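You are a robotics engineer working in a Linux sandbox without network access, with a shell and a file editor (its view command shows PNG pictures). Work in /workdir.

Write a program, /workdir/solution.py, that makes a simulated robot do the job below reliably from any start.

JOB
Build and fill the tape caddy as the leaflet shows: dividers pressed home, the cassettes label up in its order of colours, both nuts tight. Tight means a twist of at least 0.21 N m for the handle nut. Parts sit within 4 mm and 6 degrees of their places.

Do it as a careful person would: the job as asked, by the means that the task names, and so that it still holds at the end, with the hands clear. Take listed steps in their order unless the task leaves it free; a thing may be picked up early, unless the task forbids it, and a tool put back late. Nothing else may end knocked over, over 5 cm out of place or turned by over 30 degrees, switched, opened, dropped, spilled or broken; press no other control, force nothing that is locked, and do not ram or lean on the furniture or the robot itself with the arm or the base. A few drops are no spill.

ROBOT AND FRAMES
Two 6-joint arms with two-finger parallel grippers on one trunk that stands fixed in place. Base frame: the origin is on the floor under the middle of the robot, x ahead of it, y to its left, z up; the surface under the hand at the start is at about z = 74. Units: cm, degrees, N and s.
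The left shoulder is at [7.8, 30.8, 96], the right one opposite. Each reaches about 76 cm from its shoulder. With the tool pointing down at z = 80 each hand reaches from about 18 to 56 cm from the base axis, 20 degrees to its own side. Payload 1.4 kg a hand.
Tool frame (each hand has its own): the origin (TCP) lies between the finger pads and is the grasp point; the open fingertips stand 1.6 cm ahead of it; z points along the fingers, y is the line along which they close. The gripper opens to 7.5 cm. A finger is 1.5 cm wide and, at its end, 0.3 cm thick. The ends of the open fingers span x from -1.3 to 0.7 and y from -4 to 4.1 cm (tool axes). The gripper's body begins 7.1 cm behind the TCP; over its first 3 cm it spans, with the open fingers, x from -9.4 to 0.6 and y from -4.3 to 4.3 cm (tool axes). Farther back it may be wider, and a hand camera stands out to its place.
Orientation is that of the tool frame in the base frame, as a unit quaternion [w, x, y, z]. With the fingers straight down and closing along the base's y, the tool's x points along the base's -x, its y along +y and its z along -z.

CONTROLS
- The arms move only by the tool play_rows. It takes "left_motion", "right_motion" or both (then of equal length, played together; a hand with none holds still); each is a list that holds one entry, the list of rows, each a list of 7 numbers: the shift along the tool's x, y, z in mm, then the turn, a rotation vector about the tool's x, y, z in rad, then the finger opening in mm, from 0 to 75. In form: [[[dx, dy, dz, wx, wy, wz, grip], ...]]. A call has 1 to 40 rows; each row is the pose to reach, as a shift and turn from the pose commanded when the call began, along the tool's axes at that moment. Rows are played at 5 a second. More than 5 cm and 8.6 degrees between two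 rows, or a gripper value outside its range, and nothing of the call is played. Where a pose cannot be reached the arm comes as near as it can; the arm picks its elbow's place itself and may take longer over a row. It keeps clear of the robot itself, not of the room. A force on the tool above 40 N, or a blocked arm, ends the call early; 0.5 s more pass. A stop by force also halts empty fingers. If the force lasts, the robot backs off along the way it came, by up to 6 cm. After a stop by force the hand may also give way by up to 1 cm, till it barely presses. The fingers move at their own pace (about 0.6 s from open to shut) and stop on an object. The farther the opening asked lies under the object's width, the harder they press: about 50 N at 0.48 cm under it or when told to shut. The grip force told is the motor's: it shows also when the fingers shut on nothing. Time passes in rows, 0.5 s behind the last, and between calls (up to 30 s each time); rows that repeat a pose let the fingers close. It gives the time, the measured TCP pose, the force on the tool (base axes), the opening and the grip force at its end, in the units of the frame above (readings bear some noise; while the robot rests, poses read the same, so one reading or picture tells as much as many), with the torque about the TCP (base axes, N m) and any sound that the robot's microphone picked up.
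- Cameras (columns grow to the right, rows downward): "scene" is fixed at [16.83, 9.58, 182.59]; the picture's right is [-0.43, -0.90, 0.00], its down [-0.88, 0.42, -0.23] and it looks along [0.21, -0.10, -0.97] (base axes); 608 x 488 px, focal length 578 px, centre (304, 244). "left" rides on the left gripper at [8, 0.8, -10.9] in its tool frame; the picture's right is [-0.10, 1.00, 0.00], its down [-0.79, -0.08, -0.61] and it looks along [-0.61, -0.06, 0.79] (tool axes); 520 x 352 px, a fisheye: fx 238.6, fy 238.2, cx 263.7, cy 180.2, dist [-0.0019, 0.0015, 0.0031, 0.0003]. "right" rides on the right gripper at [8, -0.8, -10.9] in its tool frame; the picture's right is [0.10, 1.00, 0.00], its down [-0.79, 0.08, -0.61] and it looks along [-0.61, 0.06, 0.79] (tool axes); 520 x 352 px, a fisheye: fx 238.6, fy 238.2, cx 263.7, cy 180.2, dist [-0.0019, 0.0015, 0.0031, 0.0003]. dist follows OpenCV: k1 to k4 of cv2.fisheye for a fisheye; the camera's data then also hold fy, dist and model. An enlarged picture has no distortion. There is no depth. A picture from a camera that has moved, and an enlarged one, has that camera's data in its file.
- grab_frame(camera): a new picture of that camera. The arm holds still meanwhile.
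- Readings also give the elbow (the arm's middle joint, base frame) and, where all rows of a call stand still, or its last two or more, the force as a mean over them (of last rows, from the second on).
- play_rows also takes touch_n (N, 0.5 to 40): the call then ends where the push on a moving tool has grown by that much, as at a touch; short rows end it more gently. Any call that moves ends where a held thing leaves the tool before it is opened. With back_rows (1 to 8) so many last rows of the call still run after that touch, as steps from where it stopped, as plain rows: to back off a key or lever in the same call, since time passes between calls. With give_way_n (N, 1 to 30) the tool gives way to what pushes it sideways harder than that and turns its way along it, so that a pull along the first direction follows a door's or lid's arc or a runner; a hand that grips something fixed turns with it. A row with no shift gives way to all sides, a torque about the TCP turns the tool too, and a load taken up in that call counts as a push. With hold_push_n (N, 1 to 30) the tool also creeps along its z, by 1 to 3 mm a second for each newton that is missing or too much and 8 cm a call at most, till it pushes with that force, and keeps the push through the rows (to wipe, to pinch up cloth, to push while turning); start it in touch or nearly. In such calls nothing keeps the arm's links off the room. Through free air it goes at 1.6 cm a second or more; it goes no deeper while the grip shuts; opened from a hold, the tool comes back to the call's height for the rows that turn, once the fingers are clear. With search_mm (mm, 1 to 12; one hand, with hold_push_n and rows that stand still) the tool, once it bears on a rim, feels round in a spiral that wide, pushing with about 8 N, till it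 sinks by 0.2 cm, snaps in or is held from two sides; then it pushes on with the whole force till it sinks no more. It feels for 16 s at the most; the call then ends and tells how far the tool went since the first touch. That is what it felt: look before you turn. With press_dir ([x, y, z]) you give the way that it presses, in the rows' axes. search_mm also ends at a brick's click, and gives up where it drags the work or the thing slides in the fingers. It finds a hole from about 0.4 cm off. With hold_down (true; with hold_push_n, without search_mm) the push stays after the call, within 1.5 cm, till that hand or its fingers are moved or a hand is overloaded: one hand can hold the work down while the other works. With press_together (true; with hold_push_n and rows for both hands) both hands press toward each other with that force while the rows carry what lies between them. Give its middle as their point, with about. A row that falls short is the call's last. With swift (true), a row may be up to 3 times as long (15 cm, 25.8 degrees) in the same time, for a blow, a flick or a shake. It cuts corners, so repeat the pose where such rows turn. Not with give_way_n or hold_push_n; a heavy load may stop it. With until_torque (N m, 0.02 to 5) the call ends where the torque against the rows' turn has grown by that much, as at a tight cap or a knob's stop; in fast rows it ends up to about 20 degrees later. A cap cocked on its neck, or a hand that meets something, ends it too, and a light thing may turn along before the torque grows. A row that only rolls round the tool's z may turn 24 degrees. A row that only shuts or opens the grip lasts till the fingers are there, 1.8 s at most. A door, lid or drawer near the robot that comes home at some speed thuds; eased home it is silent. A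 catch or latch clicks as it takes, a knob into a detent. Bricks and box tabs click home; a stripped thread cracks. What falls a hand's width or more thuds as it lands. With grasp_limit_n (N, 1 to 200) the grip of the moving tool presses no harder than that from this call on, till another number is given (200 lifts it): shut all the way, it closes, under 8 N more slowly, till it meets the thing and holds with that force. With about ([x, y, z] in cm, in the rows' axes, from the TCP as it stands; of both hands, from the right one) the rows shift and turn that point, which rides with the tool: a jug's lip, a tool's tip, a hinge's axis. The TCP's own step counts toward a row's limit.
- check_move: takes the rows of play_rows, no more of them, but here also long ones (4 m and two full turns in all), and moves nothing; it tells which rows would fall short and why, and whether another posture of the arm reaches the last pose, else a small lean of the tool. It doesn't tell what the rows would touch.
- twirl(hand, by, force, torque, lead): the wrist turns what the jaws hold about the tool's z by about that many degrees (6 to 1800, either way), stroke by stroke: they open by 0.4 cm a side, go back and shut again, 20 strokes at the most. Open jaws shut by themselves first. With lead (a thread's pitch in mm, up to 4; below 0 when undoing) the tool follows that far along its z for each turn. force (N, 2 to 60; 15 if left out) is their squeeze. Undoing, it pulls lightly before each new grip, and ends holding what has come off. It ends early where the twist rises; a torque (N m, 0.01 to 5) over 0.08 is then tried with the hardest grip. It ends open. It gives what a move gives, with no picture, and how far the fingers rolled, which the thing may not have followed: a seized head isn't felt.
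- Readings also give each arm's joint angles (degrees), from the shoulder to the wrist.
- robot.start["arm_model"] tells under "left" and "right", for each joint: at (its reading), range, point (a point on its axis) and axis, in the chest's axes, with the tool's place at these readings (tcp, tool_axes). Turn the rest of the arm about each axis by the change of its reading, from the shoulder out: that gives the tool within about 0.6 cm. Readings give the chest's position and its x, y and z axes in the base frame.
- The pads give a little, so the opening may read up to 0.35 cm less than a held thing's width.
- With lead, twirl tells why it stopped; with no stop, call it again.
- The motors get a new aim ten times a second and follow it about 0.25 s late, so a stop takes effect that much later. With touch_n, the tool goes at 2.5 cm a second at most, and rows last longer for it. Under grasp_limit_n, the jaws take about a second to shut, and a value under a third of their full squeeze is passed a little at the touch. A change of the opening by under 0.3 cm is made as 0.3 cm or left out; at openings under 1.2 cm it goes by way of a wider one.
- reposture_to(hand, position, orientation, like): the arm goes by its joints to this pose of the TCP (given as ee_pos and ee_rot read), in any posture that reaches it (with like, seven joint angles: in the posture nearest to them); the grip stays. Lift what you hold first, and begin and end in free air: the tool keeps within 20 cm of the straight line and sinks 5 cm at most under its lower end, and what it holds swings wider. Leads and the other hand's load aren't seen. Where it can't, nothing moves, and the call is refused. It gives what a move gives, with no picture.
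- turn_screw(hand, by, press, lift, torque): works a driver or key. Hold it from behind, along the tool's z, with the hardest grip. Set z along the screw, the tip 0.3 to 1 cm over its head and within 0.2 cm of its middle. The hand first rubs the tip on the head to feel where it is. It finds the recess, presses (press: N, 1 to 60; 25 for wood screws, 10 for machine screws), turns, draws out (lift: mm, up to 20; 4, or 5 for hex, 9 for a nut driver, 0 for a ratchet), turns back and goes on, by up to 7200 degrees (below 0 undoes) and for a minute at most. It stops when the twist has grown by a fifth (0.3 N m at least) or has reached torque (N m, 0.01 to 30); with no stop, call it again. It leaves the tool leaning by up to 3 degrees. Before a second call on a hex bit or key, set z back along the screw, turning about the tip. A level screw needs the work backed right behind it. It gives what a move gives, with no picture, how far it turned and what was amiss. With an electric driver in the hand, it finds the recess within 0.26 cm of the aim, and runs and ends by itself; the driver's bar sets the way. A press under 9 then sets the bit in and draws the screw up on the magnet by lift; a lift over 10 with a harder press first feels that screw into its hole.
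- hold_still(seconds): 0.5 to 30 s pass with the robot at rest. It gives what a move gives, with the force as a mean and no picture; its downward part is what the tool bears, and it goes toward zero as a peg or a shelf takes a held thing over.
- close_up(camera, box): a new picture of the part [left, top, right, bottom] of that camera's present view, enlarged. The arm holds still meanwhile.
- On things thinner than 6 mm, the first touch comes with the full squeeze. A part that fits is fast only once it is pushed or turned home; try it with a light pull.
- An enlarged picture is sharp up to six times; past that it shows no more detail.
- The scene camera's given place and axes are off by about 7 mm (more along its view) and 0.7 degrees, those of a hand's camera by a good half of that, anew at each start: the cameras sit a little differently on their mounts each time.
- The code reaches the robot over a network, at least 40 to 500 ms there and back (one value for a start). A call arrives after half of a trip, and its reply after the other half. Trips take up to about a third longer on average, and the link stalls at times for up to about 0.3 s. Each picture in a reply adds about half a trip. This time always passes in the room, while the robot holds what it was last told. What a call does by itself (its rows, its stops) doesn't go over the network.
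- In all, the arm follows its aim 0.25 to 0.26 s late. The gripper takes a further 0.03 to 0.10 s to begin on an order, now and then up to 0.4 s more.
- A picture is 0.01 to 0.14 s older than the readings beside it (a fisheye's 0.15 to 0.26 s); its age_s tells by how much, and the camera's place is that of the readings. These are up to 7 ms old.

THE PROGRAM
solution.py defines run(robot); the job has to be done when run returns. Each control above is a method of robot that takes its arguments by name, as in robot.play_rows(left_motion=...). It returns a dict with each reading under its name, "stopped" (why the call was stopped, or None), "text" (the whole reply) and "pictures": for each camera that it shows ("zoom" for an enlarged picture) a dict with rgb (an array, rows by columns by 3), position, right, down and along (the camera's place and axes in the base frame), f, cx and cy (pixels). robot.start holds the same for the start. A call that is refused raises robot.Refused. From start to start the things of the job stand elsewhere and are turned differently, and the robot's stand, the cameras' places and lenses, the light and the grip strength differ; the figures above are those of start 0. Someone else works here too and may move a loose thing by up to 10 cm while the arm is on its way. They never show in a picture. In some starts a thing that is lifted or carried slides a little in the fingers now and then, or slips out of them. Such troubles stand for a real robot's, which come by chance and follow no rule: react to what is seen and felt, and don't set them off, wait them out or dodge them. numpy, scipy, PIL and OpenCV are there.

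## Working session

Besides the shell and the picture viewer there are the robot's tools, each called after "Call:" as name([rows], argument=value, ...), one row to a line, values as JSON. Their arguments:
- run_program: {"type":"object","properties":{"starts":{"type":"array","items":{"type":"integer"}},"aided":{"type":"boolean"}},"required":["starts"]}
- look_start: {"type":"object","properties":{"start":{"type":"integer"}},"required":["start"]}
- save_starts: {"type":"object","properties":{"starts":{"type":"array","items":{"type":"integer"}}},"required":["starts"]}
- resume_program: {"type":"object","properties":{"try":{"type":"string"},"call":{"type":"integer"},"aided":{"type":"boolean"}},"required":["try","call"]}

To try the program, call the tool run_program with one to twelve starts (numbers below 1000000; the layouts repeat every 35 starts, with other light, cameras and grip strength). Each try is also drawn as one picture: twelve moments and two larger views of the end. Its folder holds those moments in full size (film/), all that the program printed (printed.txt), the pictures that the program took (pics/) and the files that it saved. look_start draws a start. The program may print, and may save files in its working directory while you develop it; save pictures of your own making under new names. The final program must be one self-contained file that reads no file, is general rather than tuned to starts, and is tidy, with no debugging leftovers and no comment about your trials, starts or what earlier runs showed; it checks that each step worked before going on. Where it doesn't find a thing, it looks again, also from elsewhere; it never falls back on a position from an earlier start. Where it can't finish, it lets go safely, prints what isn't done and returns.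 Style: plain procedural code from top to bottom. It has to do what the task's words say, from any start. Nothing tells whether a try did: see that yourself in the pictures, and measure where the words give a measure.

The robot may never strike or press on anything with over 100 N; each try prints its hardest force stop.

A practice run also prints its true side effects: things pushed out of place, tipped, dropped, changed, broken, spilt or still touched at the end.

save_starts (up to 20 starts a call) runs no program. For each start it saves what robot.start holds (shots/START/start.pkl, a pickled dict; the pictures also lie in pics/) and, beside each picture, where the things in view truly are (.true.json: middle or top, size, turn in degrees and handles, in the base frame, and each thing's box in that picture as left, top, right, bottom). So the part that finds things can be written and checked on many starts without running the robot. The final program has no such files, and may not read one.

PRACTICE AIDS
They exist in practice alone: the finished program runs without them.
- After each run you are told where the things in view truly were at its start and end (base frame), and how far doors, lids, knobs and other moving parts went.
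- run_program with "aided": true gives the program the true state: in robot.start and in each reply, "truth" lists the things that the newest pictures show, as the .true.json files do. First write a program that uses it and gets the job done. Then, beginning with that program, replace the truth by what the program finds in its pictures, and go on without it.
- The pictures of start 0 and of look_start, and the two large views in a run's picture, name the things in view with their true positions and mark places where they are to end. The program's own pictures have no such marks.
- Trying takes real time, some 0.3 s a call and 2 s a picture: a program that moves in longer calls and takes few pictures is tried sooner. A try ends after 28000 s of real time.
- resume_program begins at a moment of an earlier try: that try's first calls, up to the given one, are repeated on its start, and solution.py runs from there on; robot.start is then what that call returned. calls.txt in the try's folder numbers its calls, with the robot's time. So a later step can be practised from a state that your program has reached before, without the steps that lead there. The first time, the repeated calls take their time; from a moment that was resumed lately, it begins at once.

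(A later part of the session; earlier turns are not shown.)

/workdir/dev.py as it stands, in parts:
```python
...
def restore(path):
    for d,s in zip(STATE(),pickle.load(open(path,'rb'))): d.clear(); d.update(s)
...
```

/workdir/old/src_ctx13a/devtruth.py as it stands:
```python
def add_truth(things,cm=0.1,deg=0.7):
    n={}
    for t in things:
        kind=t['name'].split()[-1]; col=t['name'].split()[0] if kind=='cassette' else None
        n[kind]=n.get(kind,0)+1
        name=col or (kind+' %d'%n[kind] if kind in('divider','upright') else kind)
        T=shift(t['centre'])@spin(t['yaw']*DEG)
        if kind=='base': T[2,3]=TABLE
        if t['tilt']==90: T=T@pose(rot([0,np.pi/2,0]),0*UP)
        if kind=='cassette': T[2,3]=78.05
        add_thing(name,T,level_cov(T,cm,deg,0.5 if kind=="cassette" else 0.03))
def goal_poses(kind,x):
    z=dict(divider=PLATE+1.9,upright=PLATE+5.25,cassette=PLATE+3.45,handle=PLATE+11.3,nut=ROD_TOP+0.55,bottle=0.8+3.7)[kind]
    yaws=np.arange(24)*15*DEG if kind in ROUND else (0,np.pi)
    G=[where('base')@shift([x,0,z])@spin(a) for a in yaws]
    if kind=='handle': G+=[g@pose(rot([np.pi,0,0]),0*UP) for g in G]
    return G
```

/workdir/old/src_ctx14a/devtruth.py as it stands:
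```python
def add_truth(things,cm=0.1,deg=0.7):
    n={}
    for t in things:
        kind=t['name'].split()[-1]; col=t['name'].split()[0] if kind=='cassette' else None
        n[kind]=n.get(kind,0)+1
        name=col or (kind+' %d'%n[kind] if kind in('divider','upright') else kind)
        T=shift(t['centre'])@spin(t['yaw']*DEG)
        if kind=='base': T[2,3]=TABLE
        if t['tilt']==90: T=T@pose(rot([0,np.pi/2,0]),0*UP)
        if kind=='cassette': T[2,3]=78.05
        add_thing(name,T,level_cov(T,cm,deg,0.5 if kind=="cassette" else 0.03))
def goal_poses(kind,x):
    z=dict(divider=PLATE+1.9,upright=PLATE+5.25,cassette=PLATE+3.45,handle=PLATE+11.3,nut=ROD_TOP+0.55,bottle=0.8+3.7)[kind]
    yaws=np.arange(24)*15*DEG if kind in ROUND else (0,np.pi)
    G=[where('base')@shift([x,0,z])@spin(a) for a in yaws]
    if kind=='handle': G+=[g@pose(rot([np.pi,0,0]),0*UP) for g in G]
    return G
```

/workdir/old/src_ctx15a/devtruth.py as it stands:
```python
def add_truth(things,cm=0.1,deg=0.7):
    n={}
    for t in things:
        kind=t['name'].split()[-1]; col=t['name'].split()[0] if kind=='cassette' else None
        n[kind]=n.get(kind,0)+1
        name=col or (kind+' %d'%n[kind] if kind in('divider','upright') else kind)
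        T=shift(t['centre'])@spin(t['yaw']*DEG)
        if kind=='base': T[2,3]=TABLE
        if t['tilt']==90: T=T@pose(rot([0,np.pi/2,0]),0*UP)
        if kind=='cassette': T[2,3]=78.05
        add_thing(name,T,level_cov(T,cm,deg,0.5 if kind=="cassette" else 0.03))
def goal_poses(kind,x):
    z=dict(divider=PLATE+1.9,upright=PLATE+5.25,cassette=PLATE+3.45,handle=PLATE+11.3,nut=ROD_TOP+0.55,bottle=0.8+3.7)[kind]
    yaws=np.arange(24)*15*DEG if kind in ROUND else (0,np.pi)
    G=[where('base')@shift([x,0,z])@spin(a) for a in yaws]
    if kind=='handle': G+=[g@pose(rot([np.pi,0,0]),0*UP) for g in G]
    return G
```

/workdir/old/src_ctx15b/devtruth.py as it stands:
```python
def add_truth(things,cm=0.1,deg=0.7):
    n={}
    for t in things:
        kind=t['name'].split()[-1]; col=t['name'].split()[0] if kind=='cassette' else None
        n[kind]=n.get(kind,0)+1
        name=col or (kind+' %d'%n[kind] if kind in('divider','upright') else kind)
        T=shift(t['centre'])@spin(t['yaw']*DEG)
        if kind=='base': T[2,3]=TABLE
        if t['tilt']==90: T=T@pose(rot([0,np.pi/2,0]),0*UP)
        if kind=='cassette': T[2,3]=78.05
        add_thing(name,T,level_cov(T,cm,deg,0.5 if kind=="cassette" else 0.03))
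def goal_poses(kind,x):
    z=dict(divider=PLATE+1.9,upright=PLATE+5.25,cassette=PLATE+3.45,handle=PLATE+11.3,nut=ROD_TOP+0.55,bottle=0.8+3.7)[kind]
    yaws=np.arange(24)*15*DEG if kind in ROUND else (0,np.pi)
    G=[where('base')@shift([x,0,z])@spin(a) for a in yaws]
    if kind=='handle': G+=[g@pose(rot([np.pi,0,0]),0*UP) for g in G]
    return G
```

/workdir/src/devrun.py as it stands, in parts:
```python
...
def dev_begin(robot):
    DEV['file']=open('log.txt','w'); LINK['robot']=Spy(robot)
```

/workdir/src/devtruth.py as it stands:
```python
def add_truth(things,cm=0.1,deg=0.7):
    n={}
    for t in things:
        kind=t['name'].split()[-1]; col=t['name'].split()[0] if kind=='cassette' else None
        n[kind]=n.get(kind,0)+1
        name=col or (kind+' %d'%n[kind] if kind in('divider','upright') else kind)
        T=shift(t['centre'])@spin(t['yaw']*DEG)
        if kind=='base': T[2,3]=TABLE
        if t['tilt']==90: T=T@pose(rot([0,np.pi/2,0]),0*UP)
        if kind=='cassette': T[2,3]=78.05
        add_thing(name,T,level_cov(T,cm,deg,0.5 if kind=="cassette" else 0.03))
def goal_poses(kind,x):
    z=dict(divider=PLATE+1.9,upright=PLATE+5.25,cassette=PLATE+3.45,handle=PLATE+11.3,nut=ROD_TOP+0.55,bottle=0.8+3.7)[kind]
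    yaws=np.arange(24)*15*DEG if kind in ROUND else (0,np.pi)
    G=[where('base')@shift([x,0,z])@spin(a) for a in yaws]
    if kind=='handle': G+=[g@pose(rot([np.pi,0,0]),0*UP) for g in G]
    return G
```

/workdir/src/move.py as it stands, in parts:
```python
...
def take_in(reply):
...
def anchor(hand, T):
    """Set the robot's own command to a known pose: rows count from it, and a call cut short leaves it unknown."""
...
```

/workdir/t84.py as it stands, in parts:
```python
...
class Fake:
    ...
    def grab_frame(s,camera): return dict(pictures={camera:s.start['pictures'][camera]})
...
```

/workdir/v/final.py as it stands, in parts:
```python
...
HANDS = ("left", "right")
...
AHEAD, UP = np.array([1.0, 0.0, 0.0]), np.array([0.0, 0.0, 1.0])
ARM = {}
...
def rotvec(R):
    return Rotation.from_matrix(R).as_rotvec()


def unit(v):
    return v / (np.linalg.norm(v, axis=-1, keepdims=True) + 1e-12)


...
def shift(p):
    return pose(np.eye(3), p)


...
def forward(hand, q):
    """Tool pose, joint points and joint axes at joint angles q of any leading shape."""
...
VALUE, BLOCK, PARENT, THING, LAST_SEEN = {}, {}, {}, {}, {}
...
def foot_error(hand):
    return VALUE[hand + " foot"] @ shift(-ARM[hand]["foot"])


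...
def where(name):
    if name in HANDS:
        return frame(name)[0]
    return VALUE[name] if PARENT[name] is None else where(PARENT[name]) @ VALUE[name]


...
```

```bash
cd /workdir && cat src/move.py; cat t50.py; cat src/devrun.py src/devjob.py
```

```text
# ---------------------------------------------------------------- moving without touching

ROOM = {"clock": 0.0, "snaps": 0, "unsure": 0.0, "moved": set(), "outline": np.zeros((0, 2))}
LINK = {}


def other(hand):
    return HANDS[hand == "left"]


def blocks_of(name):
    return [(where(name) @ T, half) for T, half in THING[name]["blocks"]]


def obstacles(without=()):
    """Boxes to keep off: the robot's stand, the walls at the table's ends and all things not in a hand."""
    ends = ROOM["outline"][:, 1].min(initial=-55), ROOM["outline"][:, 1].max(initial=58)
    boxes = [(shift([4, 0, 85]), np.array([13.0, 50.0, 8.0]))]
    boxes += [(shift([6, y, 96]), np.full(3, 9.0)) for y in (-30, 30)]
    boxes += [(shift([40, y + 21 * np.sign(y), 100]), np.array([70.0, 20.0, 70.0])) for y in ends]
    if "leaflet" not in THING:
        boxes.append((shift([80, 0, TABLE]), np.array([20.0, 50.0, 28.0])))
    return boxes + [b for name in THING if name not in without and PARENT[name] not in HANDS for b in blocks_of(name)]


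def place_balls(T, balls):
    points = balls[:, :3] @ np.swapaxes(T[..., :3, :3], -1, -2) + T[..., None, :3, 3]
    return np.concatenate([points, np.broadcast_to(balls[:, 3:], points.shape[:-1] + (1,))], -1)


def box_gap(points, T, half):
    d = np.abs((points - T[:3, 3]) @ T[:3, :3]) - half
    return np.linalg.norm(np.maximum(d, 0), axis=-1) + np.minimum(d.max(-1), 0)


def clearance(balls, boxes, limit=3.0):
    """The least distance, up to limit, from balls (..., n, 4) to the table and the boxes."""
    flat = balls.reshape(-1, 4)
    x, y, low, wide = flat[:, 0], flat[:, 1], flat[:, 2] - flat[:, 3] - limit, flat[:, 3] + limit
    gap = np.minimum(low + limit - TABLE, limit)
    if len(flat):
        left, right = (flat[:, :2] - wide[:, None]).min(0), (flat[:, :2] + wide[:, None]).max(0)
        for T, half in boxes:
            reach, c = np.abs(T[:3, :3]) @ half, T[:3, 3]
            if (c[:2] + reach[:2] > left).all() and (c[:2] - reach[:2] < right).all():
                near = np.flatnonzero((low < c[2] + reach[2]) & (np.abs(y - c[1]) < reach[1] + wide))
                near = near[np.abs(x[near] - c[0]) < reach[0] + wide[near]]
                gap[near] = np.minimum(gap[near], box_gap(flat[near, :3], T, half) - flat[near, 3])
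    return gap.reshape(balls.shape[:-1]).min(-1)


def tool_at(hand, q):
    return foot_error(hand) @ forward(hand, q + VALUE[hand + " zero"])[0]


def carried_balls(hand):
    balls = hand_balls(hand, round(max(ARM[hand]["gap"], ARM[hand]["grip"] / 10), 1))
    held = ARM[hand]["held"]
    return balls if held is None else np.vstack([balls, place_balls(VALUE[held], part_balls(THING[held]["kind"]))])


def bulk(hand, q):
    """A whole arm as a few big balls, to keep the two arms apart."""
    side = 0.85 if hand == "left" else -0.85
    tool = [(0, 0, 0, 3.0), (-2, 3, -4, 4.0), (-2, -3, -4, 4.0), (-7, 3, -7, 4.0), (-7, -3, -7, 4.0),
            (-4.4, 0, -12, 4.5), (3, side, -12, 2.5), (8.6, side, -11.8, 2.5)]
    held = ARM[hand]["held"]
    if held is not None:
        tool += [(*p[:3], 1.0) for p in place_balls(VALUE[held], part_balls(THING[held]["kind"]))[::5]]
    return np.concatenate([place_balls(tool_at(hand, q), np.array(tool)), arm_balls(hand, q)], -2)


def arms_gap(mine, theirs):
    d = np.linalg.norm(mine[..., :, None, :3] - theirs[:, :3], axis=-1) - mine[..., :, None, 3] - theirs[:, 3]
    return d.min((-1, -2))


def posture_gaps(hand, q, boxes):
    """Three clearances of an arm with what it carries: from the boxes, from the other arm, and from the space in
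    which a thing could stand while its place is unknown."""
    balls = np.concatenate([place_balls(tool_at(hand, q), carried_balls(hand)), arm_balls(hand, q)[..., :-3, :]], -2)
    theirs = bulk(other(hand), np.array([ARM[other(hand)]["joints"], *ARM[other(hand)]["claims"]])).reshape(-1, 4)
    unsure = [(shift([60, 0, TABLE]), np.array([40.0, 80.0, ROOM["unsure"]]))] if ROOM["unsure"] else []
    return np.stack([clearance(balls, boxes), arms_gap(bulk(hand, q), theirs) - 2.5, clearance(balls, unsure)], -1)


def posture_gap(hand, q, boxes):
    return posture_gaps(hand, q, boxes).min(-1)


def travel(a, b):
    """About how far the gripper moves between two postures, in cm."""
    return np.linalg.norm((b - a) * [50, 50, 38, 25, 22, 12], axis=-1)


def between(a, b, step):
    n = int(travel(a, b) / step) + 1
    return a + np.outer(np.arange(1, n + 1) / n, b - a)


def higher(hand, q, height):
    """A posture higher up, its tool leaning further if the wrist's range asks for it."""
    T = tool_at(hand, q)
    out = unit((T[:3, 3] - ARM[hand]["foot"]) * [1, 1, 0])
    for lean in np.arange(0, 50, 8) * DEG:
        found, room = solve(hand, pose(rot(lean * np.cross(out, UP)) @ T[:3, :3], T[:3, 3] + height * UP))
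        if room > 1:
            return found
    return q + np.array([0, -height / 50, 0, 0, 0, 0])


def roomier(hand, q, boxes):
    """A posture near q from which the way up is freer."""
    steps = np.vstack([0 * UP, RANDOM.normal([0, 0, 0.5], 1.3, (40, 3))])
    near, room = solve(hand, shift(steps) @ tool_at(hand, q))
    gaps = posture_gap(hand, q + np.multiply.outer([0.15, 0.3, 0.5, 0.75, 1], near - q), boxes)
    usable = (room > 0.5) & (gaps.min(0) > gaps[0, 0] - 0.03)
    overhead = posture_gap(hand, solve(hand, up(np.array([[2.0], [5.0], [9.0]])) @ tool_at(hand, near))[0], boxes)
    worth = np.minimum(gaps[-1], overhead.min(0)) - 0.05 * np.linalg.norm(steps, axis=1)
    return near[np.argmax(np.where(usable, worth, -99))]


def awkward(hand, q):
    """Whether postures are near to where the arm flips: the wrist over the arm's foot, or the elbow straight."""
    heading = np.stack([np.cos(q[..., 0]), ARM[hand]["side"] * np.sin(q[..., 0])], -1)
    out = (arm_balls(hand, q)[..., 0, :2] - ARM[hand]["foot"][:2]) * heading
    return (out.sum(-1) < 7) | (q[..., 2] < ARM[hand]["bend"] + 3 * DEG)


def find_route(hand, goal):
    """Corner postures of a clear way to the goal posture, or None. The margin may shrink near both ends."""
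    start, boxes = ARM[hand]["joints"], obstacles()
    ends = posture_gaps(hand, np.array([start, goal]), boxes)[:, None] - 0.15
    low, high = ARM[hand]["range"].T + np.array([[0.05], [-0.05]])

    def clear(corners, margin):
        for step in (6.0, 1.0 if margin > 1 else 0.5):
            q = np.vstack([between(a, b, step) for a, b in zip(corners, corners[1:])])
            gone = travel(np.array([start, goal])[:, None], q)[..., None]
            need = np.maximum(ends + 0.12 * gone, np.minimum(ends + 0.28 * margin * gone, 0)).min(0)
            flips = awkward(hand, q) & (gone[0, :, 0] > 8)
            if flips.any() or (posture_gaps(hand, q, boxes) < np.minimum(need, margin)).any():
                return False
        return True

    for margin, sidestep in ((2.5, False), (1.2, False), (1.2, True), (0.6, False), (0.6, True), (0.25, True)):
        first, last = [roomier(hand, q, boxes) if sidestep else q for q in (start, goal)]
        lifts = [[higher(hand, q, height) for height in (0, 4, 9, 15, 22)] for q in (first, last)]
        middles = sorted(([a, b] for a in lifts[0] for b in lifts[1]),
                         key=lambda ab: travel(first, ab[0]) + travel(*ab) + travel(ab[1], last))
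        for _ in range(100):
            a, b = (lift[RANDOM.integers(5)] for lift in lifts)
            via = (a + b) / 2 + RANDOM.normal([0, -0.2, 0, 0, 0, 0], [0.25, 0.2, 0.3, 0.4, 0.4, 0.4])
            middles.append([a, np.clip(via, low, high), b])
        for middle in middles:
            if clear([start, first, *middle, last, goal], margin):
                return [start, first, *middle, last, goal]
    return None


def take_in(reply):
    for hand in HANDS:
        note_joints(hand, inverse(hand, read_pose(reply, hand))[0])
        ARM[hand]["gap"] = reply[hand + "_finger_gap"]
        ARM[hand]["force"] = np.array(reply.get(hand + "_mean force", reply[hand + "_force"]))
        ARM[hand]["leaning"] = any(hand in key and "leant" in key for key in reply)
        held = ARM[hand]["held"]
        if held and ARM[hand]["gap"] < THING[held]["width"] - 0.5:
            THING[held].setdefault("fell from", where(held))
    ROOM["clock"] = reply["clock"]
    ROOM["snaps"] += "snap" in str(reply.get("heard"))
    return reply


def holding(name):
    return name in THING and PARENT[name] in HANDS and "fell from" not in THING[name]


def cut_short(reply):
    return bool(reply["stopped"]) or any("reach" in key for key in reply)


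def allowed(hand, T):
    """Poses as they are, or else turned and shifted till the joints stay within their ranges."""
    low, high = ARM[hand]["range"].T + np.array([[0.5], [-0.5]]) * DEG
    low[2] = ARM[hand]["bend"] + 5 * DEG
    T = np.array(T)
    for keep_place in (True, True, False):
        q = inverse(hand, T)[0]
        beyond, within = ((q < low) | (q > high)).any(-1), forward(hand, np.clip(q, low, high))[0]
        T = np.where(beyond[..., None, None], pose(within[..., :3, :3], T[..., :3, 3]) if keep_place else within, T)
    return T


def anchor(hand, T):
    """Set the robot's own command to a known pose: rows count from it, and a call cut short leaves it unknown."""
    x, y, z, w = Rotation.from_matrix(T[:3, :3]).as_quat().tolist()
    ARM[hand].update(command=T, adrift=False)
    try:
        take_in(LINK["robot"].reposture_to(hand=hand, position=T[:3, 3].tolist(), orientation=[w, x, y, z],
                                           like=np.insert(np.degrees(inverse(hand, T)[0]), 2, 0).tolist()))
    except LINK["robot"].Refused:
        log("ADRIFT", hand)
        ARM[hand]["adrift"] = True


def line(A, B, step, turn=4 * DEG):
    d = offset(A, B)
    n = int(max(np.linalg.norm(d[:3]) / step, np.linalg.norm(d[3:]) / turn)) + 1
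    return [moved(A, d * k / n) for k in range(1, n + 1)]


def play(hand, poses, **options):
    """Play commanded poses as rows, in as many calls as it takes. Gives the last reply."""
    a, poses = ARM[hand], list(allowed(hand, poses))
    poses = [T for A, B in zip([a["command"]] + poses, poses) for T in line(A, B, 4.8, 8.2 * DEG)]
    while True:
        rows = []
        for T in poses[:40]:
            d = offset(a["command"], T)
            if np.linalg.norm(d[3:]) > 2.6:
                break
            rows.append([float(x) for x in (*(10 * d[:3]), *d[3:], a["grip"])])
        reply = take_in(LINK["robot"].play_rows(**{hand + "_motion": [rows]}, **options))
        a["command"], poses = poses[len(rows) - 1], poses[len(rows):]
        if cut_short(reply):
            anchor(hand, allowed(hand, read_pose(reply, hand)))
            anchor(other(hand), ARM[other(hand)]["command"])
        if cut_short(reply) or not poses:
            return reply


def rows_through(hand, postures, step):
    """Commanded poses along a fine chain of postures: at most step cm apart, and closer at both ends."""
    T = np.concatenate([ARM[hand]["command"][None], forward(hand, postures)[0]])
    d = inv(T[:-1]) @ T[1:]
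    turn = np.arccos(np.clip((np.trace(d[:, :3, :3], axis1=1, axis2=2) - 1) / 2, -1, 1))
    length = np.r_[0, np.cumsum(np.maximum(np.linalg.norm(d[:, :3, 3], axis=1) / step, turn / (6.5 * DEG)))]
    marks, at = [], 0.0
    while at < length[-1]:
        at += min(1.0, 0.3 + 0.6 * at, 0.25 + 0.4 * (length[-1] - at))
        marks.append(min(np.searchsorted(length, at), len(T) - 1))
    return list(T[marks]) + [T[-1]]


def trail(hand):
    """Where the tool stands as against its command."""
    return (forward(hand, ARM[hand]["joints"])[0] - ARM[hand]["command"])[:3, 3]


def relax(hand):
    """Take the command back to where the arm is, till it hardly presses."""
    for _ in range(4):
        T = forward(hand, ARM[hand]["joints"])[0]
        if np.linalg.norm(ARM[hand]["force"]) < 4 and np.abs(offset(T, ARM[hand]["command"])[3:]).max() < DEG:
            break
        play(hand, line(ARM[hand]["command"], T, 0.5) + [T])


def go(hand, goal, short=0):
    """Move to a posture round whatever is in the way, or to so many cm short of it. Tells whether it got there."""
    a, corners = ARM[hand], find_route(hand, goal)
    if corners is None or a["held"] and not holding(a["held"]):
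        log("NO ROUTE", hand)
        return False
    corners = [q for q, before in zip(corners[1:], corners) if travel(q, before) > 0.3][:-1] + [goal]
    chain = np.vstack([between(p, q, 0.25) for p, q in zip([inverse(hand, a["command"])[0]] + corners, corners)])
    chain = chain[:max(len(chain) - 4 * short, 0)]
    if len(chain) and cut_short(play(hand, rows_through(hand, chain, 3.0 if a["held"] else 4.2))):
        return False
    if a["adrift"] or np.linalg.norm(trail(hand)) > 0.9:
        log("ANCHOR", hand, trail(hand), a["force"])
        anchor(hand, a["command"])
    if np.linalg.norm(trail(hand)) > 1.1 and np.linalg.norm(a["force"]) > 6:
        log("CAUGHT", hand, trail(hand), a["force"])
        relax(hand)
        return False
    a["unrest"] = a["unrest"][-30:] + [abs(a["force"][2])]
    return True


def reading_for(hand, T):
    return forward(hand, solve_exactly(hand, T))[0]


def set_grip(hand, cm, **options):
    ARM[hand]["grip"] = float(np.clip(10 * cm, 0, 75))
    return play(hand, [ARM[hand]["command"]] * 3, **options)


PARK = np.radians([-35, -16, 114, 74, 90, 0])


def park(hand):
    return travel(ARM[hand]["joints"], PARK) < 2 or go(hand, PARK)


def reach(hand, goal, also=(), short=0):
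    """Go to a posture. The other arm first makes way if it is near that one or those that are to follow."""
    theirs = bulk(other(hand), ARM[other(hand)]["joints"])
    if arms_gap(bulk(hand, np.array([goal, *also])), theirs).min() < 5:
        park(other(hand))
    return go(hand, goal, short) or park(other(hand)) and go(hand, goal, short)


def nudge(hand, T, step=0.6, gain=1.0):
    """Move the true tool straight to T, keeping the lead that the command has over the arm."""
    goal = moved(ARM[hand]["command"], gain * offset(where(hand), T))
    return play(hand, line(ARM[hand]["command"], goal, step) + [goal])


def follow(hand, poses):
    """Move the true tool through the poses, keeping the lead that the command has in each joint."""
    lead = inverse(hand, ARM[hand]["command"])[0] - ARM[hand]["joints"]
    poses = forward(hand, np.array([solve_exactly(hand, T) for T in poses]) + lead)[0]
    return play(hand, [*poses, poses[-1]])


def lag(hand):
    """How far the tool stands above its command; it grows with what the tool presses on."""
    return trail(hand)[2]


def rise(hand, height):
    """Lift the tool straight up, as far as the arm allows."""
    T = where(hand)
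    heights = np.linspace(0, height, 12)
    room = solve(hand, shift(np.outer(heights, UP)) @ T)[1]
    top = heights[max(np.argmax(np.r_[room[1:], -1] < 0.5), 1)]
    start = ARM[hand]["command"]
    low, high = (reading_for(hand, shift(h * UP) @ T) for h in (min(top, 1.0), top))
    return play(hand, line(start, low, 0.5) + line(low, high, 1.2) + [high])
from dev import *
run,a,b=sys.argv[1],int(sys.argv[2]),int(sys.argv[3])
import glob
restore(sorted(glob.glob(f'runs/{run}/state*.pkl'))[-1])
np.set_printoptions(precision=2)
for n,h,f,g,C,T,F,M,gap in pickle.load(open(f'runs/{run}/rec.pkl','rb')):
    if a<=n<=b: print(n,h[0],f,g,T[:3,3],'lag',(T[:3,3]-C[:3,3]),np.degrees(rotvec(T[:3,:3]@C[:3,:3].T)).round(1),'F',np.array(F),'M',np.array(M),gap,np.degrees(inverse(h,T)[0]).round(0))


import sys,pickle,time,os,traceback
np.set_printoptions(precision=2,suppress=True,linewidth=200)
DEV=dict(n=0,calls=0,t0=time.time(),clock=0,file=None,rec=[])
def log(*w):
    print('[%d %.0fs %.0f]'%(DEV['calls'],DEV['clock'],time.process_time()),*[('%.3g'%x if isinstance(x,float) else x) for x in w],file=DEV['file'],flush=True)
def bgr(pic,scale=1): return cv2.resize(np.ascontiguousarray(pic['rgb'][...,::-1]),None,fx=scale,fy=scale,interpolation=cv2.INTER_CUBIC if scale>=1 else cv2.INTER_AREA)
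def dots(im,uv,scale=1,col=(0,0,255),r=14):
    for u in uv: cv2.circle(im,(int(((u[0]+.5)*scale-.5)*16),int(((u[1]+.5)*scale-.5)*16)),r,col,-1,cv2.LINE_AA,4)
    return im
def draw(pic,names=None,scale=1,im=None,col=(0,0,255),step=9.0):
    if im is None: im=bgr(pic,scale)
    for n in names or THING:
        T=relative(pic['camera']+' camera',n)[0]
        m=edge_samples(pic,T,THING[n]['shape'],surroundings(pic,[n]),step)
        dots(im,project(pic,apply(T,m['X'])),scale,col)
    return im
def keep(pic,names,tag=''):
    im=draw(pic,names) if names else bgr(pic); cv2.putText(im,'%d %s %s'%(DEV['calls'],pic['camera'],tag),(4,16),0,0.55,(255,0,255),2)
    cv2.imwrite('o%04d.jpg'%DEV['calls'],im,[1,80])
STATE=lambda:(VALUE,BLOCK,PARENT,THING,FILTER,ARM,ROOM,LAST_SEEN)
def dump(pic,names):
    if DEV.get('dump') and len(names)>1: pickle.dump((STATE(),pic,names),open('look%04d.pkl'%DEV['calls'],'wb'))
def checkpoint(tag=''):
    pickle.dump(DEV['rec'],open('rec.pkl','wb'))
    pickle.dump(STATE(),open('state%04d.pkl'%DEV['calls'],'wb')); log('checkpoint',tag)
def restore(path):
    for d,s in zip(STATE(),pickle.load(open(path,'rb'))): d.clear(); d.update(s)
    DEV['calls']=int(path[-8:-4])
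class Spy:
    def __init__(s,robot): s.r=robot; s.start=robot.start; s.Refused=robot.Refused
    def __getattr__(s,name):
        f=getattr(s.r,name)
        def call(**kw):
            r=f(**kw); DEV['calls']+=1; DEV['clock']=r.get('clock',DEV['clock'])
            if 'truth' in r: DEV['truth']=r['truth']
            odd={k:v for k,v in r.items() if not k.startswith(('left_','right_','chest','head pan')) and 'joints allow' not in k and 'cx and cy' not in k and not k.startswith('stopped in') and k not in('clock','pictures','text','truth','taken','stops so far') and v is not None}
            if name=='play_rows':
                h='left' if 'left_motion' in kw else 'right'; row=np.array(kw[h+'_motion'][0][-1]); C=moved(ARM[h]['command'],np.r_[row[:3]/10,row[3:6]])
                DEV['rec'].append((DEV['calls'],h,sys._getframe(2).f_code.co_name,sys._getframe(3).f_code.co_name,C,read_pose(r,h),r.get(h+'_mean force',r[h+'_force']),r[h+'_wrist_torque'],r[h+'_finger_gap']))
            if odd: log(name,'ODD',odd)
            return r
        return call
def dev_begin(robot):
    DEV['file']=open('log.txt','w'); LINK['robot']=Spy(robot)

def rest_of_job():
    undone = DIVIDERS + UPRIGHTS + list(COLOURS) + ["handle"] + NUTS + ["bottle"]
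    for names,seats,height in steps_for(ROOM['order']):
        done=[n for n in names if PARENT.get(n)=='base' and n in THING and not (n in NUTS and VALUE[n][2,3]>14.95)]
        seats=[x for x in seats if not any(abs(VALUE[n][0,3]-x)<1 for n in done)]
        todo=[n for n in names if n not in done]
        if todo and PARENT.get('handle')!='base': draw_base()
        if todo: make_room([name for name in undone if name not in names], height)
        if EARLY: break
        left=do_step(todo,seats)
        undone = [name for name in undone if name in left or name not in names]
        if left: log('LEFT',left); print('LEFT',left); break
    clear_hands()
    checkpoint('end')
def run(robot):
    dev_begin(robot)
    try:
        if RESUME: restore(RESUME); take_in(robot.start) if 'left_ee_pos' in robot.start else 0
        else:
            start_filter(robot.start); ROOM['order']=survey()
            log('ORDER',ROOM['order'],'missing',[n for n in LOOSE if n not in THING]); checkpoint()
        if ROOM['order']: rest_of_job()
    except Exception: log('CRASH',traceback.format_exc()); print('CRASH'); checkpoint('crash')
RESUME=None
EARLY=False
```

```bash
cd /workdir && cat > e.py <<'E'
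from dev import *
import glob
for r in sorted(glob.glob('runs/04[23]*')):
    restore(sorted(glob.glob(r+'/state*.pkl'))[-1])
    print(r,[ (np.degrees(ARM[h]['bend']).round(1),np.degrees(VALUE[h+' zero']).round(1)) for h in HANDS])
print(np.degrees(ARM['left']['range']),ARM['left']['upper'],ARM['left']['fore'],ARM['left']['drop'],ARM['left']['wrist'],ARM['left']['out'],ARM['left']['height'],ARM['left']['foot'])
E
python e.py; sed -n 425,436p runs/043_start20/calls.txt | cut -c1-300; ls runs/043_start20/pics | sed -n 1,5p; cat runs/043_start20/pics/433*.json | head -50
```

```text
runs/042_start114 [(np.float64(13.8), array([ 0.6,  0.7,  0.3, -0.4,  3.2, -3.3])), (np.float64(13.7), array([ 0.2,  0.2, -0.1, -2.8, -0.1, -3.6]))]
runs/042_start115 [(np.float64(13.8), array([-0.5,  0.8, -0.5,  4. , -1.1, -3.7])), (np.float64(13.8), array([-0.2, -0.2, -0. , -1.1, -0.9,  3.9]))]
runs/042_start120 [(np.float64(13.8), array([ 0.7, -0. ,  0.6, -1.1,  0.1,  0.2])), (np.float64(13.8), array([-0.1, -0. ,  0.2,  1.8,  2.2, -2.7]))]
runs/042_start121 [(np.float64(13.8), array([ 0.5,  0.5, -0.2, -2.7,  0.6,  3.5])), (np.float64(13.7), array([ 0.5, -0.3, -0.2,  1.3,  2.4, -0.9]))]
runs/042_start122 [(np.float64(13.7), array([-0.4,  0.2, -0.1,  0.8, -0.2,  1.2])), (np.float64(13.7), array([ 0.1,  0.3,  0.3,  2.4, -0.9,  3.3]))]
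runs/042_start123 [(np.float64(13.8), array([-1.2,  0.2,  0.2, -0.4, -3.5, -1.7])), (np.float64(13.8), array([-0.9,  0.4,  0. ,  1. , -3.4, -0.8]))]
runs/042_start124 [(np.float64(13.8), array([ 0.2,  0.2, -0.1, -0.5,  0.6, -1.5])), (np.float64(13.7), array([-1.1,  0.1,  0.2,  2. , -2.2,  4.6]))]
runs/042_start140 [(np.float64(13.8), array([ 0.8,  0.6, -0.3, -2.7,  2.1,  0. ])), (np.float64(13.8), array([-0.6,  0.3, -0.4,  1.3, -1.2, -2. ]))]
runs/042_start141 [(np.float64(13.8), array([-0.7,  0.8,  0.2, -0.2, -2.2,  3.1])), (np.float64(13.8), array([-0.7, -0.4,  0.6, -3.8, -2.7,  2.1]))]
runs/042_start142 [(np.float64(13.7), array([ 0.8,  0.1,  0.3, -1. ,  3.2, -0. ])), (np.float64(13.8), array([ 0.4, -0.2, -0.4,  3.5,  1.9, -2.3]))]
runs/042_start143 [(np.float64(13.8), array([ 0.2,  0.3, -0.2,  0. , -0.4,  1.2])), (np.float64(13.8), array([-0.5,  0.6,  0.3, -0.9, -0.6,  0. ]))]
runs/042_start144 [(np.float64(13.8), array([-1.2, -0.1, -0.5,  2.8, -4. ,  1.7])), (np.float64(13.8), array([ 0.3, -0.2,  0.7,  0.3,  1.7, -1.2]))]
runs/043_start20 [(np.float64(13.7), array([ 0.6, -0.4,  0.1,  1.5,  1.1,  1. ])), (np.float64(13.8), array([-0.2, -0.1, -0.7,  5.2, -0.9, -2.4]))]
runs/043_start21 [(np.float64(13.8), array([-0. ,  0.6,  0.1,  1.4,  2.5, -0.9])), (np.float64(13.8), array([-0.2,  0.5,  0.3,  1.8, -3.6, -3.2]))]
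runs/043_start22 [(np.float64(13.8), array([ 0.6,  0.6,  0.3, -2.7,  2.5,  0.9])), (np.float64(13.8), array([ 0.8,  0. ,  0. ,  1.2,  1.9, -0.6]))]
runs/043_start23 [(np.float64(13.8), array([-0.3, -0.1,  0.1, -2. , -0.5,  0.9])), (np.float64(13.8), array([-0.1,  0.2, -0.4,  1.2, -1.1,  1.6]))]
runs/043_start24 [(np.float64(13.8), array([ 1.1,  0.3,  0.3, -2.2,  2. , -0.3])), (np.float64(13.8), array([-0.8,  0.2,  0.1, -1.1, -1.1,  0.1]))]
runs/043_start25 [(np.float64(13.8), array([-0.4,  0.1, -0.2,  3.2, -0.4, -2.6])), (np.float64(13.8), array([1. , 0.4, 0. , 3.1, 1.6, 2.4]))]
runs/043_start26 [(np.float64(13.8), array([ 0.5, -0.5, -0.1,  0.6,  0.2, -0.3])), (np.float64(13.8), array([0. , 0.1, 0.1, 2.4, 1.5, 2.8]))]
runs/043_start27 [(np.float64(13.8), array([ 0.2,  1. , -0.1,  2.2,  0.5, -1.6])), (np.float64(13.8), array([-0.8,  0.2,  0.2, -1.8, -1.7,  1.6]))]
runs/043_start28 [(np.float64(13.8), array([ 0.9,  0.5, -0. ,  2.4, -0.4, -3.2])), (np.float64(13.7), array([-0.7, -0.3, -0.2, -1.7,  1.1,  1.8]))]
runs/043_start29 [(np.float64(13.8), array([-0.4,  0.4,  0.7, -0.4, -1. , -1.5])), (np.float64(13.7), array([-0. ,  0.6, -0. ,  1.9, -0.3, -0.4]))]
runs/043_start30 [(np.float64(13.8), array([-0.1,  0.1,  0.1,  0.9,  0.3, -4.7])), (np.float64(13.8), array([ 0.5,  0.1,  0.5, -3.2,  0.7, -0. ]))]
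runs/043_start31 [(np.float64(13.8), array([-0.4,  0.5, -0.1,  0.4, -0.3,  0.4])), (np.float64(13.8), array([-0.6,  0.7,  0.2, -0.5, -3. ,  1.6]))]
[[-148.  173.]
 [ -88.  118.]
 [   2.  175.]
 [ -88.   88.]
 [   2.  178.]
 [-118.  118.]] 26.402706300680617 25.218479335598328 7.392259225002866 [ -4.4    -0.002 -16.634] 1.9940912717325643 96.01 [ 6.   29.99 91.92]
425 625.0 s play_rows
426 625.1 s close_up
427 627.7 s play_rows
428 627.7 s close_up
429 628.0 s grab_frame
430 628.2 s close_up
431 629.7 s play_rows
432 631.3 s play_rows
433 631.4 s grab_frame
434 631.6 s close_up
435 631.8 s close_up
436 632.4 s close_up
000_left.json
000_left.png
000_right.json
000_right.png
000_scene.jsoncat: 'runs/043_start20/pics/433*.json': No such file or directory
```

```bash
cd /workdir && cp solution.py v/devbuild_ctx15b.py && cat > solution.py <<'E'
def run(robot):
    print(robot.start["text"])
    r = robot.hold_still(seconds=0.5)
    print(r["text"])
E
ls runs/043_start20/state*; cat build.py; cat src/exp17.py
```

```text
runs/043_start20/state0044.pkl
runs/043_start20/state0137.pkl
runs/043_start20/state0216.pkl
runs/043_start20/state0309.pkl
runs/043_start20/state0382.pkl
runs/043_start20/state0535.pkl
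import sys
mods='kin state cam shapes parts track look find move plan goal survey act fit screw drag job'.split()+sys.argv[1:]
open('/workdir/solution.py','w').write(''.join(open(f'/workdir/src/{m}.py').read() for m in mods))

RESUME='/workdir/runs/036_start41/state0337.pkl'
_rest=rest_of_job
def rest_of_job():
    ROOM['order']=ROOM['order']
    log('FOUND',search(['divider 4']))
    done=[n for n in DIVIDERS if PARENT.get(n)=='base']
    do_step([n for n in DIVIDERS if n not in done][:0]+['divider 4','divider 3'],[x for x in SEATS_AT['divider'] if not any(abs(VALUE[n][0,3]-x)<1 for n in done)])
```

Call:
resume_program(try="043_start20", call=432)

```text
start 20: the program ran to its end; ended at 632 s after 1 calls; force stops 0; side effects: tc divider3 is still touched; picture: runs/044_start20/film.png
truly, at the start (base frame, cm): caddy base middle [60.6, -2.9, 81.7], turned 81.0 degrees; caddy upright middle [49.1, -39.9, 79.2], turned -157.0 degrees; caddy upright middle [54.4, -50.5, 79.2], turned 83.0 degrees; caddy handle middle [42.6, -3.8, 74.8], turned -106.0 degrees; head cleaner bottle middle [74.8, -23.5, 77.7], turned -143.0 degrees; green cassette middle [42.2, 22.3, 78.0], turned -91.0 degrees; red cassette middle [42.4, 32.2, 78.0], turned -91.0 degrees; blue cassette middle [42.1, 15.7, 78.0], turned -91.0 degrees; yellow cassette middle [42.3, 25.6, 78.0], turned -91.0 degrees; purple cassette middle [42.5, 35.5, 78.0], turned -91.0 degrees; orange cassette middle [42.2, 19.0, 78.0], turned -91.0 degrees; black cassette middle [42.4, 28.9, 78.0], turned -91.0 degrees; tape divider middle [45.1, -27.7, 74.7], turned 120.0 degrees; tape divider middle [42.0, -57.6, 74.7], turned -11.0 degrees; tape divider middle [38.3, -35.9, 74.7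], turned -87.0 degrees; tape divider middle [59.3, -40.6, 74.7], turned 3.0 degrees
truly, at the end (base frame, cm): caddy base middle [58.0, -0.4, 81.7], turned 88.0 degrees; caddy upright middle [49.1, -39.9, 79.2], turned -157.0 degrees; caddy upright middle [54.4, -50.5, 79.2], turned 83.0 degrees; caddy handle middle [42.6, -3.8, 74.8], turned -106.0 degrees; head cleaner bottle middle [74.8, -23.5, 77.7], turned -143.0 degrees; green cassette middle [42.2, 22.3, 78.0], turned -91.0 degrees; red cassette middle [42.4, 32.2, 78.0], turned -91.0 degrees; blue cassette middle [42.1, 15.7, 78.0], turned -91.0 degrees; yellow cassette middle [42.3, 25.6, 78.0], turned -91.0 degrees; purple cassette middle [42.5, 35.5, 78.0], turned -91.0 degrees; orange cassette middle [42.2, 19.0, 78.0], turned -91.0 degrees; black cassette middle [42.4, 28.9, 78.0], turned -91.0 degrees; tape divider middle [58.1, 2.2, 77.9], turned -92.0 degrees; tape divider middle [42.0, -57.6, 74.7], turned -11.0 degrees; tape divider middle [56.7, -3.4, 79.3], turned -91.0 degrees; tape divider middle [57.7, -7.9, 77.9], turned -92.0 degrees
clock: 631.3
left_ee_pos: [51.36, 13.13, 93.09]
left_ee_rot: [0.518, 0.69, 0.505, 0.006]
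left_force: [0.0, 0.4, 1.0]
left_wrist_torque: [-0.02, 0.05, 0.01]
left_finger_gap: 7.48
left_grip_force: 0.1
left_joint angles: [13.3, 14.2, 0.0, 124.3, -14.2, 55.4, -75.6]
left_elbow: [14.19, 28.02, 121.59]
right_ee_pos: [57.27, -3.24, 81.58]
right_ee_rot: [0.219, 0.051, 0.974, 0.017]
right_force: [-3.4, -1.0, -0.5]
right_wrist_torque: [0.02, -0.03, 0.02]
right_finger_gap: 1.3
right_grip_force: 59.8
right_joint angles: [28.5, 69.0, 0.0, 35.1, 53.1, 101.2, 32.2]
right_elbow: [29.38, -17.29, 105.5]
right joints allow a turn about the tool's z of: [80.0, -150.0]
chest position: [0.02, -0.02, 96.01]
chest axes: [[1.0, 0.0, 0.0], [0.0, 1.0, 0.0], [0.0, 0.0, 1.0]]
clock: 632.4
left_ee_pos: [51.36, 13.13, 93.09]
left_ee_rot: [0.518, 0.69, 0.505, 0.006]
left_force: [-0.7, 0.5, 0.6]
left_mean force: [-0.05, 0.46, 0.74]
left_wrist_torque: [0.02, 0.01, 0.0]
left_finger_gap: 7.48
left_grip_force: 0.2
left_joint angles: [13.3, 14.2, 0.0, 124.3, -14.2, 55.4, -75.6]
left_elbow: [14.19, 28.02, 121.59]
right_ee_pos: [57.27, -3.24, 81.58]
right_ee_rot: [0.219, 0.051, 0.974, 0.017]
right_force: [-2.2, -2.0, -0.9]
right_mean force: [-3.28, -1.82, 0.04]
right_wrist_torque: [0.0, -0.01, 0.04]
right_finger_gap: 1.3
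right_grip_force: 60.5
right_joint angles: [28.5, 69.0, 0.0, 35.1, 53.1, 101.2, 32.2]
right_elbow: [29.38, -17.29, 105.5]
chest position: [0.02, -0.02, 96.01]
chest axes: [[1.0, 0.0, 0.0], [0.0, 1.0, 0.0], [0.0, 0.0, 1.0]]
```

Call:
resume_program(try="043_start20", call=430)

```text
start 20: the program ran to its end; ended at 629 s after 1 calls; force stops 0; side effects: tc divider3 is still touched; picture: runs/045_start20/film.png
truly, at the start (base frame, cm): caddy base middle [60.6, -2.9, 81.7], turned 81.0 degrees; caddy upright middle [49.1, -39.9, 79.2], turned -157.0 degrees; caddy upright middle [54.4, -50.5, 79.2], turned 83.0 degrees; caddy handle middle [42.6, -3.8, 74.8], turned -106.0 degrees; head cleaner bottle middle [74.8, -23.5, 77.7], turned -143.0 degrees; green cassette middle [42.2, 22.3, 78.0], turned -91.0 degrees; red cassette middle [42.4, 32.2, 78.0], turned -91.0 degrees; blue cassette middle [42.1, 15.7, 78.0], turned -91.0 degrees; yellow cassette middle [42.3, 25.6, 78.0], turned -91.0 degrees; purple cassette middle [42.5, 35.5, 78.0], turned -91.0 degrees; orange cassette middle [42.2, 19.0, 78.0], turned -91.0 degrees; black cassette middle [42.4, 28.9, 78.0], turned -91.0 degrees; tape divider middle [45.1, -27.7, 74.7], turned 120.0 degrees; tape divider middle [42.0, -57.6, 74.7], turned -11.0 degrees; tape divider middle [38.3, -35.9, 74.7], turned -87.0 degrees; tape divider middle [59.3, -40.6, 74.7], turned 3.0 degrees
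truly, at the end (base frame, cm): caddy base middle [58.0, -0.4, 81.7], turned 88.0 degrees; caddy upright middle [49.1, -39.9, 79.2], turned -157.0 degrees; caddy upright middle [54.4, -50.5, 79.2], turned 83.0 degrees; caddy handle middle [42.6, -3.8, 74.8], turned -106.0 degrees; head cleaner bottle middle [74.8, -23.5, 77.7], turned -143.0 degrees; green cassette middle [42.2, 22.3, 78.0], turned -91.0 degrees; red cassette middle [42.4, 32.2, 78.0], turned -91.0 degrees; blue cassette middle [42.1, 15.7, 78.0], turned -91.0 degrees; yellow cassette middle [42.3, 25.6, 78.0], turned -91.0 degrees; purple cassette middle [42.5, 35.5, 78.0], turned -91.0 degrees; orange cassette middle [42.2, 19.0, 78.0], turned -91.0 degrees; black cassette middle [42.4, 28.9, 78.0], turned -91.0 degrees; tape divider middle [58.1, 2.2, 77.9], turned -92.0 degrees; tape divider middle [42.0, -57.6, 74.7], turned -11.0 degrees; tape divider middle [57.5, -4.6, 82.7], turned -92.0 degrees; tape divider middle [57.7, -7.9, 77.9], turned -92.0 degrees
3.05 times; it has an f, cx and cy of its own
clock: 629.3
left_ee_pos: [51.36, 13.14, 93.1]
left_ee_rot: [0.518, 0.691, 0.505, 0.006]
left_force: [0.0, -0.4, 0.2]
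left_mean force: [0.35, 0.44, 0.77]
left_wrist_torque: [-0.02, 0.01, 0.02]
left_finger_gap: 7.48
left_grip_force: 0.1
left_joint angles: [13.3, 14.2, 0.0, 124.3, -14.2, 55.4, -75.6]
left_elbow: [14.2, 28.01, 121.62]
right_ee_pos: [56.6, -3.55, 85.06]
right_ee_rot: [0.261, 0.05, 0.964, 0.018]
right_force: [0.4, -0.3, 1.1]
right_mean force: [0.13, -0.24, 0.62]
right_wrist_torque: [-0.06, 0.01, -0.06]
right_finger_gap: 1.3
right_grip_force: 60.1
right_joint angles: [29.3, 57.3, 0.0, 51.2, 44.3, 103.9, 31.8]
right_elbow: [27.1, -18.08, 110.29]
chest position: [0.02, -0.02, 96.01]
chest axes: [[1.0, 0.0, 0.0], [0.0, 1.0, 0.0], [0.0, 0.0, 1.0]]
```

```bash
cd /workdir && cat > e.py <<'E'
from dev import *
import glob
for f in sorted(glob.glob('runs/043_start20/state*.pkl')):
    restore(f)
    print(f,where('base')[:3,3],np.degrees(np.arctan2(where('base')[1,0],where('base')[0,0])))
    for h in HANDS: print('   ',h,np.degrees(VALUE[h+' zero']).round(1),np.degrees(VALUE[h+' sag']).round(2),foot_error(h)[:3,3], np.degrees(rotvec(foot_error(h)[:3,:3])))
E
python e.py; grep -E "track right base" runs/043_start20/log.txt | cut -c1-130
```

```text
runs/043_start20/state0044.pkl [61.64  -1.628 74.   ] 81.40885540203966
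    left [-0.1  0.2  0.3  0.4  1.3  0.1] [0.   0.02 0.04 0.52 0.68 0.52] [1.319 0.514 0.398] [-0.256 -0.156  0.006]
    right [ 0.  -0.2 -0.3  4.4 -1.  -2.1] [ 0.    0.04 -0.    0.53  0.55  0.49] [ 3.166 -0.093 -0.843] [-0.665 -0.287  0.001]
runs/043_start20/state0137.pkl [58.984  0.784 74.002] 87.80370381090601
    left [ 0.4 -0.5  0.2  1.5  1.2  0.8] [0.   0.04 0.02 0.43 0.74 0.52] [ 2.505  1.056 -0.411] [-0.125 -0.556 -0.026]
    right [-0.3 -0.3 -0.3  4.7 -1.  -2.4] [0.   0.02 0.04 0.42 0.64 0.49] [ 2.96   0.485 -0.748] [-0.486 -0.096 -0.022]
runs/043_start20/state0216.pkl [59.066  0.79  74.007] 87.60071049297898
    left [ 0.5 -0.6  0.2  1.4  1.1  0.9] [0.   0.06 0.02 0.45 0.86 0.52] [ 2.445  1.276 -0.304] [-0.047 -0.478 -0.03 ]
    right [-0.3 -0.5 -0.4  4.7 -1.1 -2.4] [0.   0.04 0.08 0.4  0.71 0.49] [ 3.084  0.501 -0.748] [-0.464 -0.118 -0.022]
runs/043_start20/state0309.pkl [59.03   0.776 74.015] 87.6588383819072
    left [ 0.6 -0.5  0.   1.5  1.1  0.9] [0.   0.05 0.02 0.43 0.83 0.5 ] [ 2.58   1.295 -0.322] [-0.09  -0.553 -0.033]
    right [-0.3 -0.4 -0.4  5.  -1.  -2.3] [0.   0.02 0.09 0.28 0.92 0.49] [ 3.496  0.737 -0.842] [-0.357 -0.342 -0.018]
runs/043_start20/state0382.pkl [59.059  0.826 74.005] 87.65580167734545
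    left [ 0.6 -0.3 -0.   1.5  1.1  0.9] [0.   0.05 0.02 0.45 0.87 0.52] [ 2.595  1.277 -0.263] [-0.138 -0.557 -0.034]
    right [-0.2 -0.2 -0.7  5.2 -0.9 -2.3] [0.   0.02 0.09 0.31 0.93 0.46] [ 3.419  0.791 -0.792] [-0.306 -0.327 -0.012]
runs/043_start20/state0535.pkl [59.017  0.818 73.997] 87.70835964695785
    left [ 0.6 -0.4  0.1  1.5  1.1  1. ] [0.   0.06 0.02 0.47 0.87 0.55] [ 2.611  1.313 -0.252] [-0.122 -0.564 -0.035]
    right [-0.2 -0.1 -0.7  5.2 -0.9 -2.4] [0.   0.03 0.08 0.4  0.95 0.47] [ 3.408  0.815 -0.765] [-0.281 -0.347 -0.01 ]
[124 219s 48] track right base share 0.801 186 surprise 1.88 [ 0.05 -0.01 -0.05 -0.07  0.08 -0.  ] 
[125 219s 48] track right base share 0.71 138 surprise 6.68 [-0.02 -0.03 -0.01 -0.09  0.11 -0.14] 
[143 252s 51] track right base share 0.92 50 surprise 1.13 [ 0.02  0.07 -0.07  0.08  0.06  0.04] 
[199 328s 56] track right base share 0.762 189 surprise 8.51 [ 0.16  0.22 -0.12  0.23  0.13  0.09] 
[200 328s 56] track right base share 0.739 153 surprise 3.72 [-0.01  0.02 -0.01 -0.07  0.13  0.06] 
[269 424s 62] track right base share 0.886 281 surprise 2.24 [-0.12 -0.05  0.02 -0.04  0.03 -0.1 ] 
[270 424s 63] track right base share 0.928 139 surprise 3.14 [-0.01  0.    0.02  0.05  0.08  0.  ] 
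[272 426s 63] track right base share 0.714 283 surprise 4.89 [ 0.07  0.01  0.01 -0.07 -0.05  0.1 ] 
[273 426s 63] track right base share 0.521 140 surprise 2.08 [0.01 0.   0.01 0.   0.07 0.02] 
[290 446s 64] track right base share 0.668 277 surprise 5.04 [ 0.02 -0.08  0.16 -0.27 -0.11  0.04] 
[291 446s 64] track right base share 0.462 132 surprise 2.01 [ 0.    0.01  0.01  0.08  0.06 -0.03] 
[359 537s 70] track right base share 0.838 296 surprise 14.2 [-0.02 -0.26  0.   -0.15  0.12 -0.11] 
[360 537s 70] track right base share 0.792 77 surprise 2.92 [ 0.01 -0.01  0.01  0.07  0.05  0.01] 
[363 540s 71] track right base share 0.782 257 surprise 12.6 [-0.04 -0.18  0.03 -0.13  0.01 -0.14] 
[364 540s 71] track right base share 0.815 65 surprise 1.82 [ 0.   -0.01  0.01  0.02  0.04  0.02] 
[429 628s 77] track right base share 0.856 264 surprise 24.3 [-0.19 -0.41  0.   -0.24  0.06 -0.32] 
[430 628s 77] track right base share 0.776 58 surprise 0.873 [ 0.01  0.    0.    0.02  0.04 -0.03] 
[433 631s 77] track right base share 0.807 383 surprise 865 [-0.92 -1.6  -0.03 -0.19 -0.01 -1.11] WIDE
[435 631s 78] track right base share 0.767 275 surprise 978 [-0.91 -1.65 -0.03 -0.06  0.02 -1.18] WIDE
[457 653s 79] track right base share 0.795 386 surprise 285 [-0.84 -1.37  0.13 -0.4   0.01 -1.07] WIDE
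[459 653s 79] track right base share 0.76 262 surprise 511 [-0.83 -1.41  0.14 -0.21  0.01 -1.09] WIDE
[486 687s 80] track right base share 0.749 391 surprise 434 [-0.81 -1.29  0.13 -0.33  0.09 -0.99] WIDE
[488 687s 81] track right base share 0.624 356 surprise 529 [-0.79 -1.37  0.09 -0.18  0.   -0.98] WIDE
[508 726s 82] track right base share 0.647 399 surprise 1.36e+03 [-1.35 -2.22 -0.13 -0.12 -0.04 -1.51] WIDE
[510 726s 82] track right base share 0.231 13 surprise 0.0548 [-0.    0.02 -0.01  0.03  0.01 -0.  ] 
[513 732s 82] track right base share 0.659 387 surprise 1.22e+03 [-1.28 -2.18 -0.   -0.29 -0.07 -1.48] WIDE
[515 732s 83] track right base share 0.583 12 surprise 0.49 [-0.02 -0.    0.01 -0.03  0.08  0.1 ] 
[519 743s 84] track right base share 0.159 176 surprise 1.42 [-0.1  -0.02 -0.06  0.05  0.09 -0.15] 
```

```bash
cd /workdir && cat > src/exp19.py <<'E'

def run(robot):
    dev_begin(robot)
    restore('/workdir/runs/043_start20/state0382.pkl'); take_in(robot.hold_still(seconds=0.5))
    h='right'; T0=forward(h,ARM[h]['joints'])[0]
    out=unit((T0[:3,3]-ARM[h]['foot'])*[1,1,0])
    for d in (0,-3,-1.5,0,0.7,1.4,1.8,2.2,1.4,0,-3):
        anchor(h,shift(d*out+1.0*UP)@T0)
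        r=robot.grab_frame(camera='right')
        T=forward(h,ARM[h]['joints'])[0]
        tr=[t for t in r['truth'] if 'divider' in str(t)]
        P=np.array([t['middle'] for t in tr]); p=P[np.argmax(P[:,2])]
        print(d,np.degrees(ARM[h]['joints']).round(1),T[:3,3],p-T[:3,3],p-where(h)[:3,3],ARM[h]['force'])
E
python build.py devrun devjob exp19
```

```text
(no output)
```

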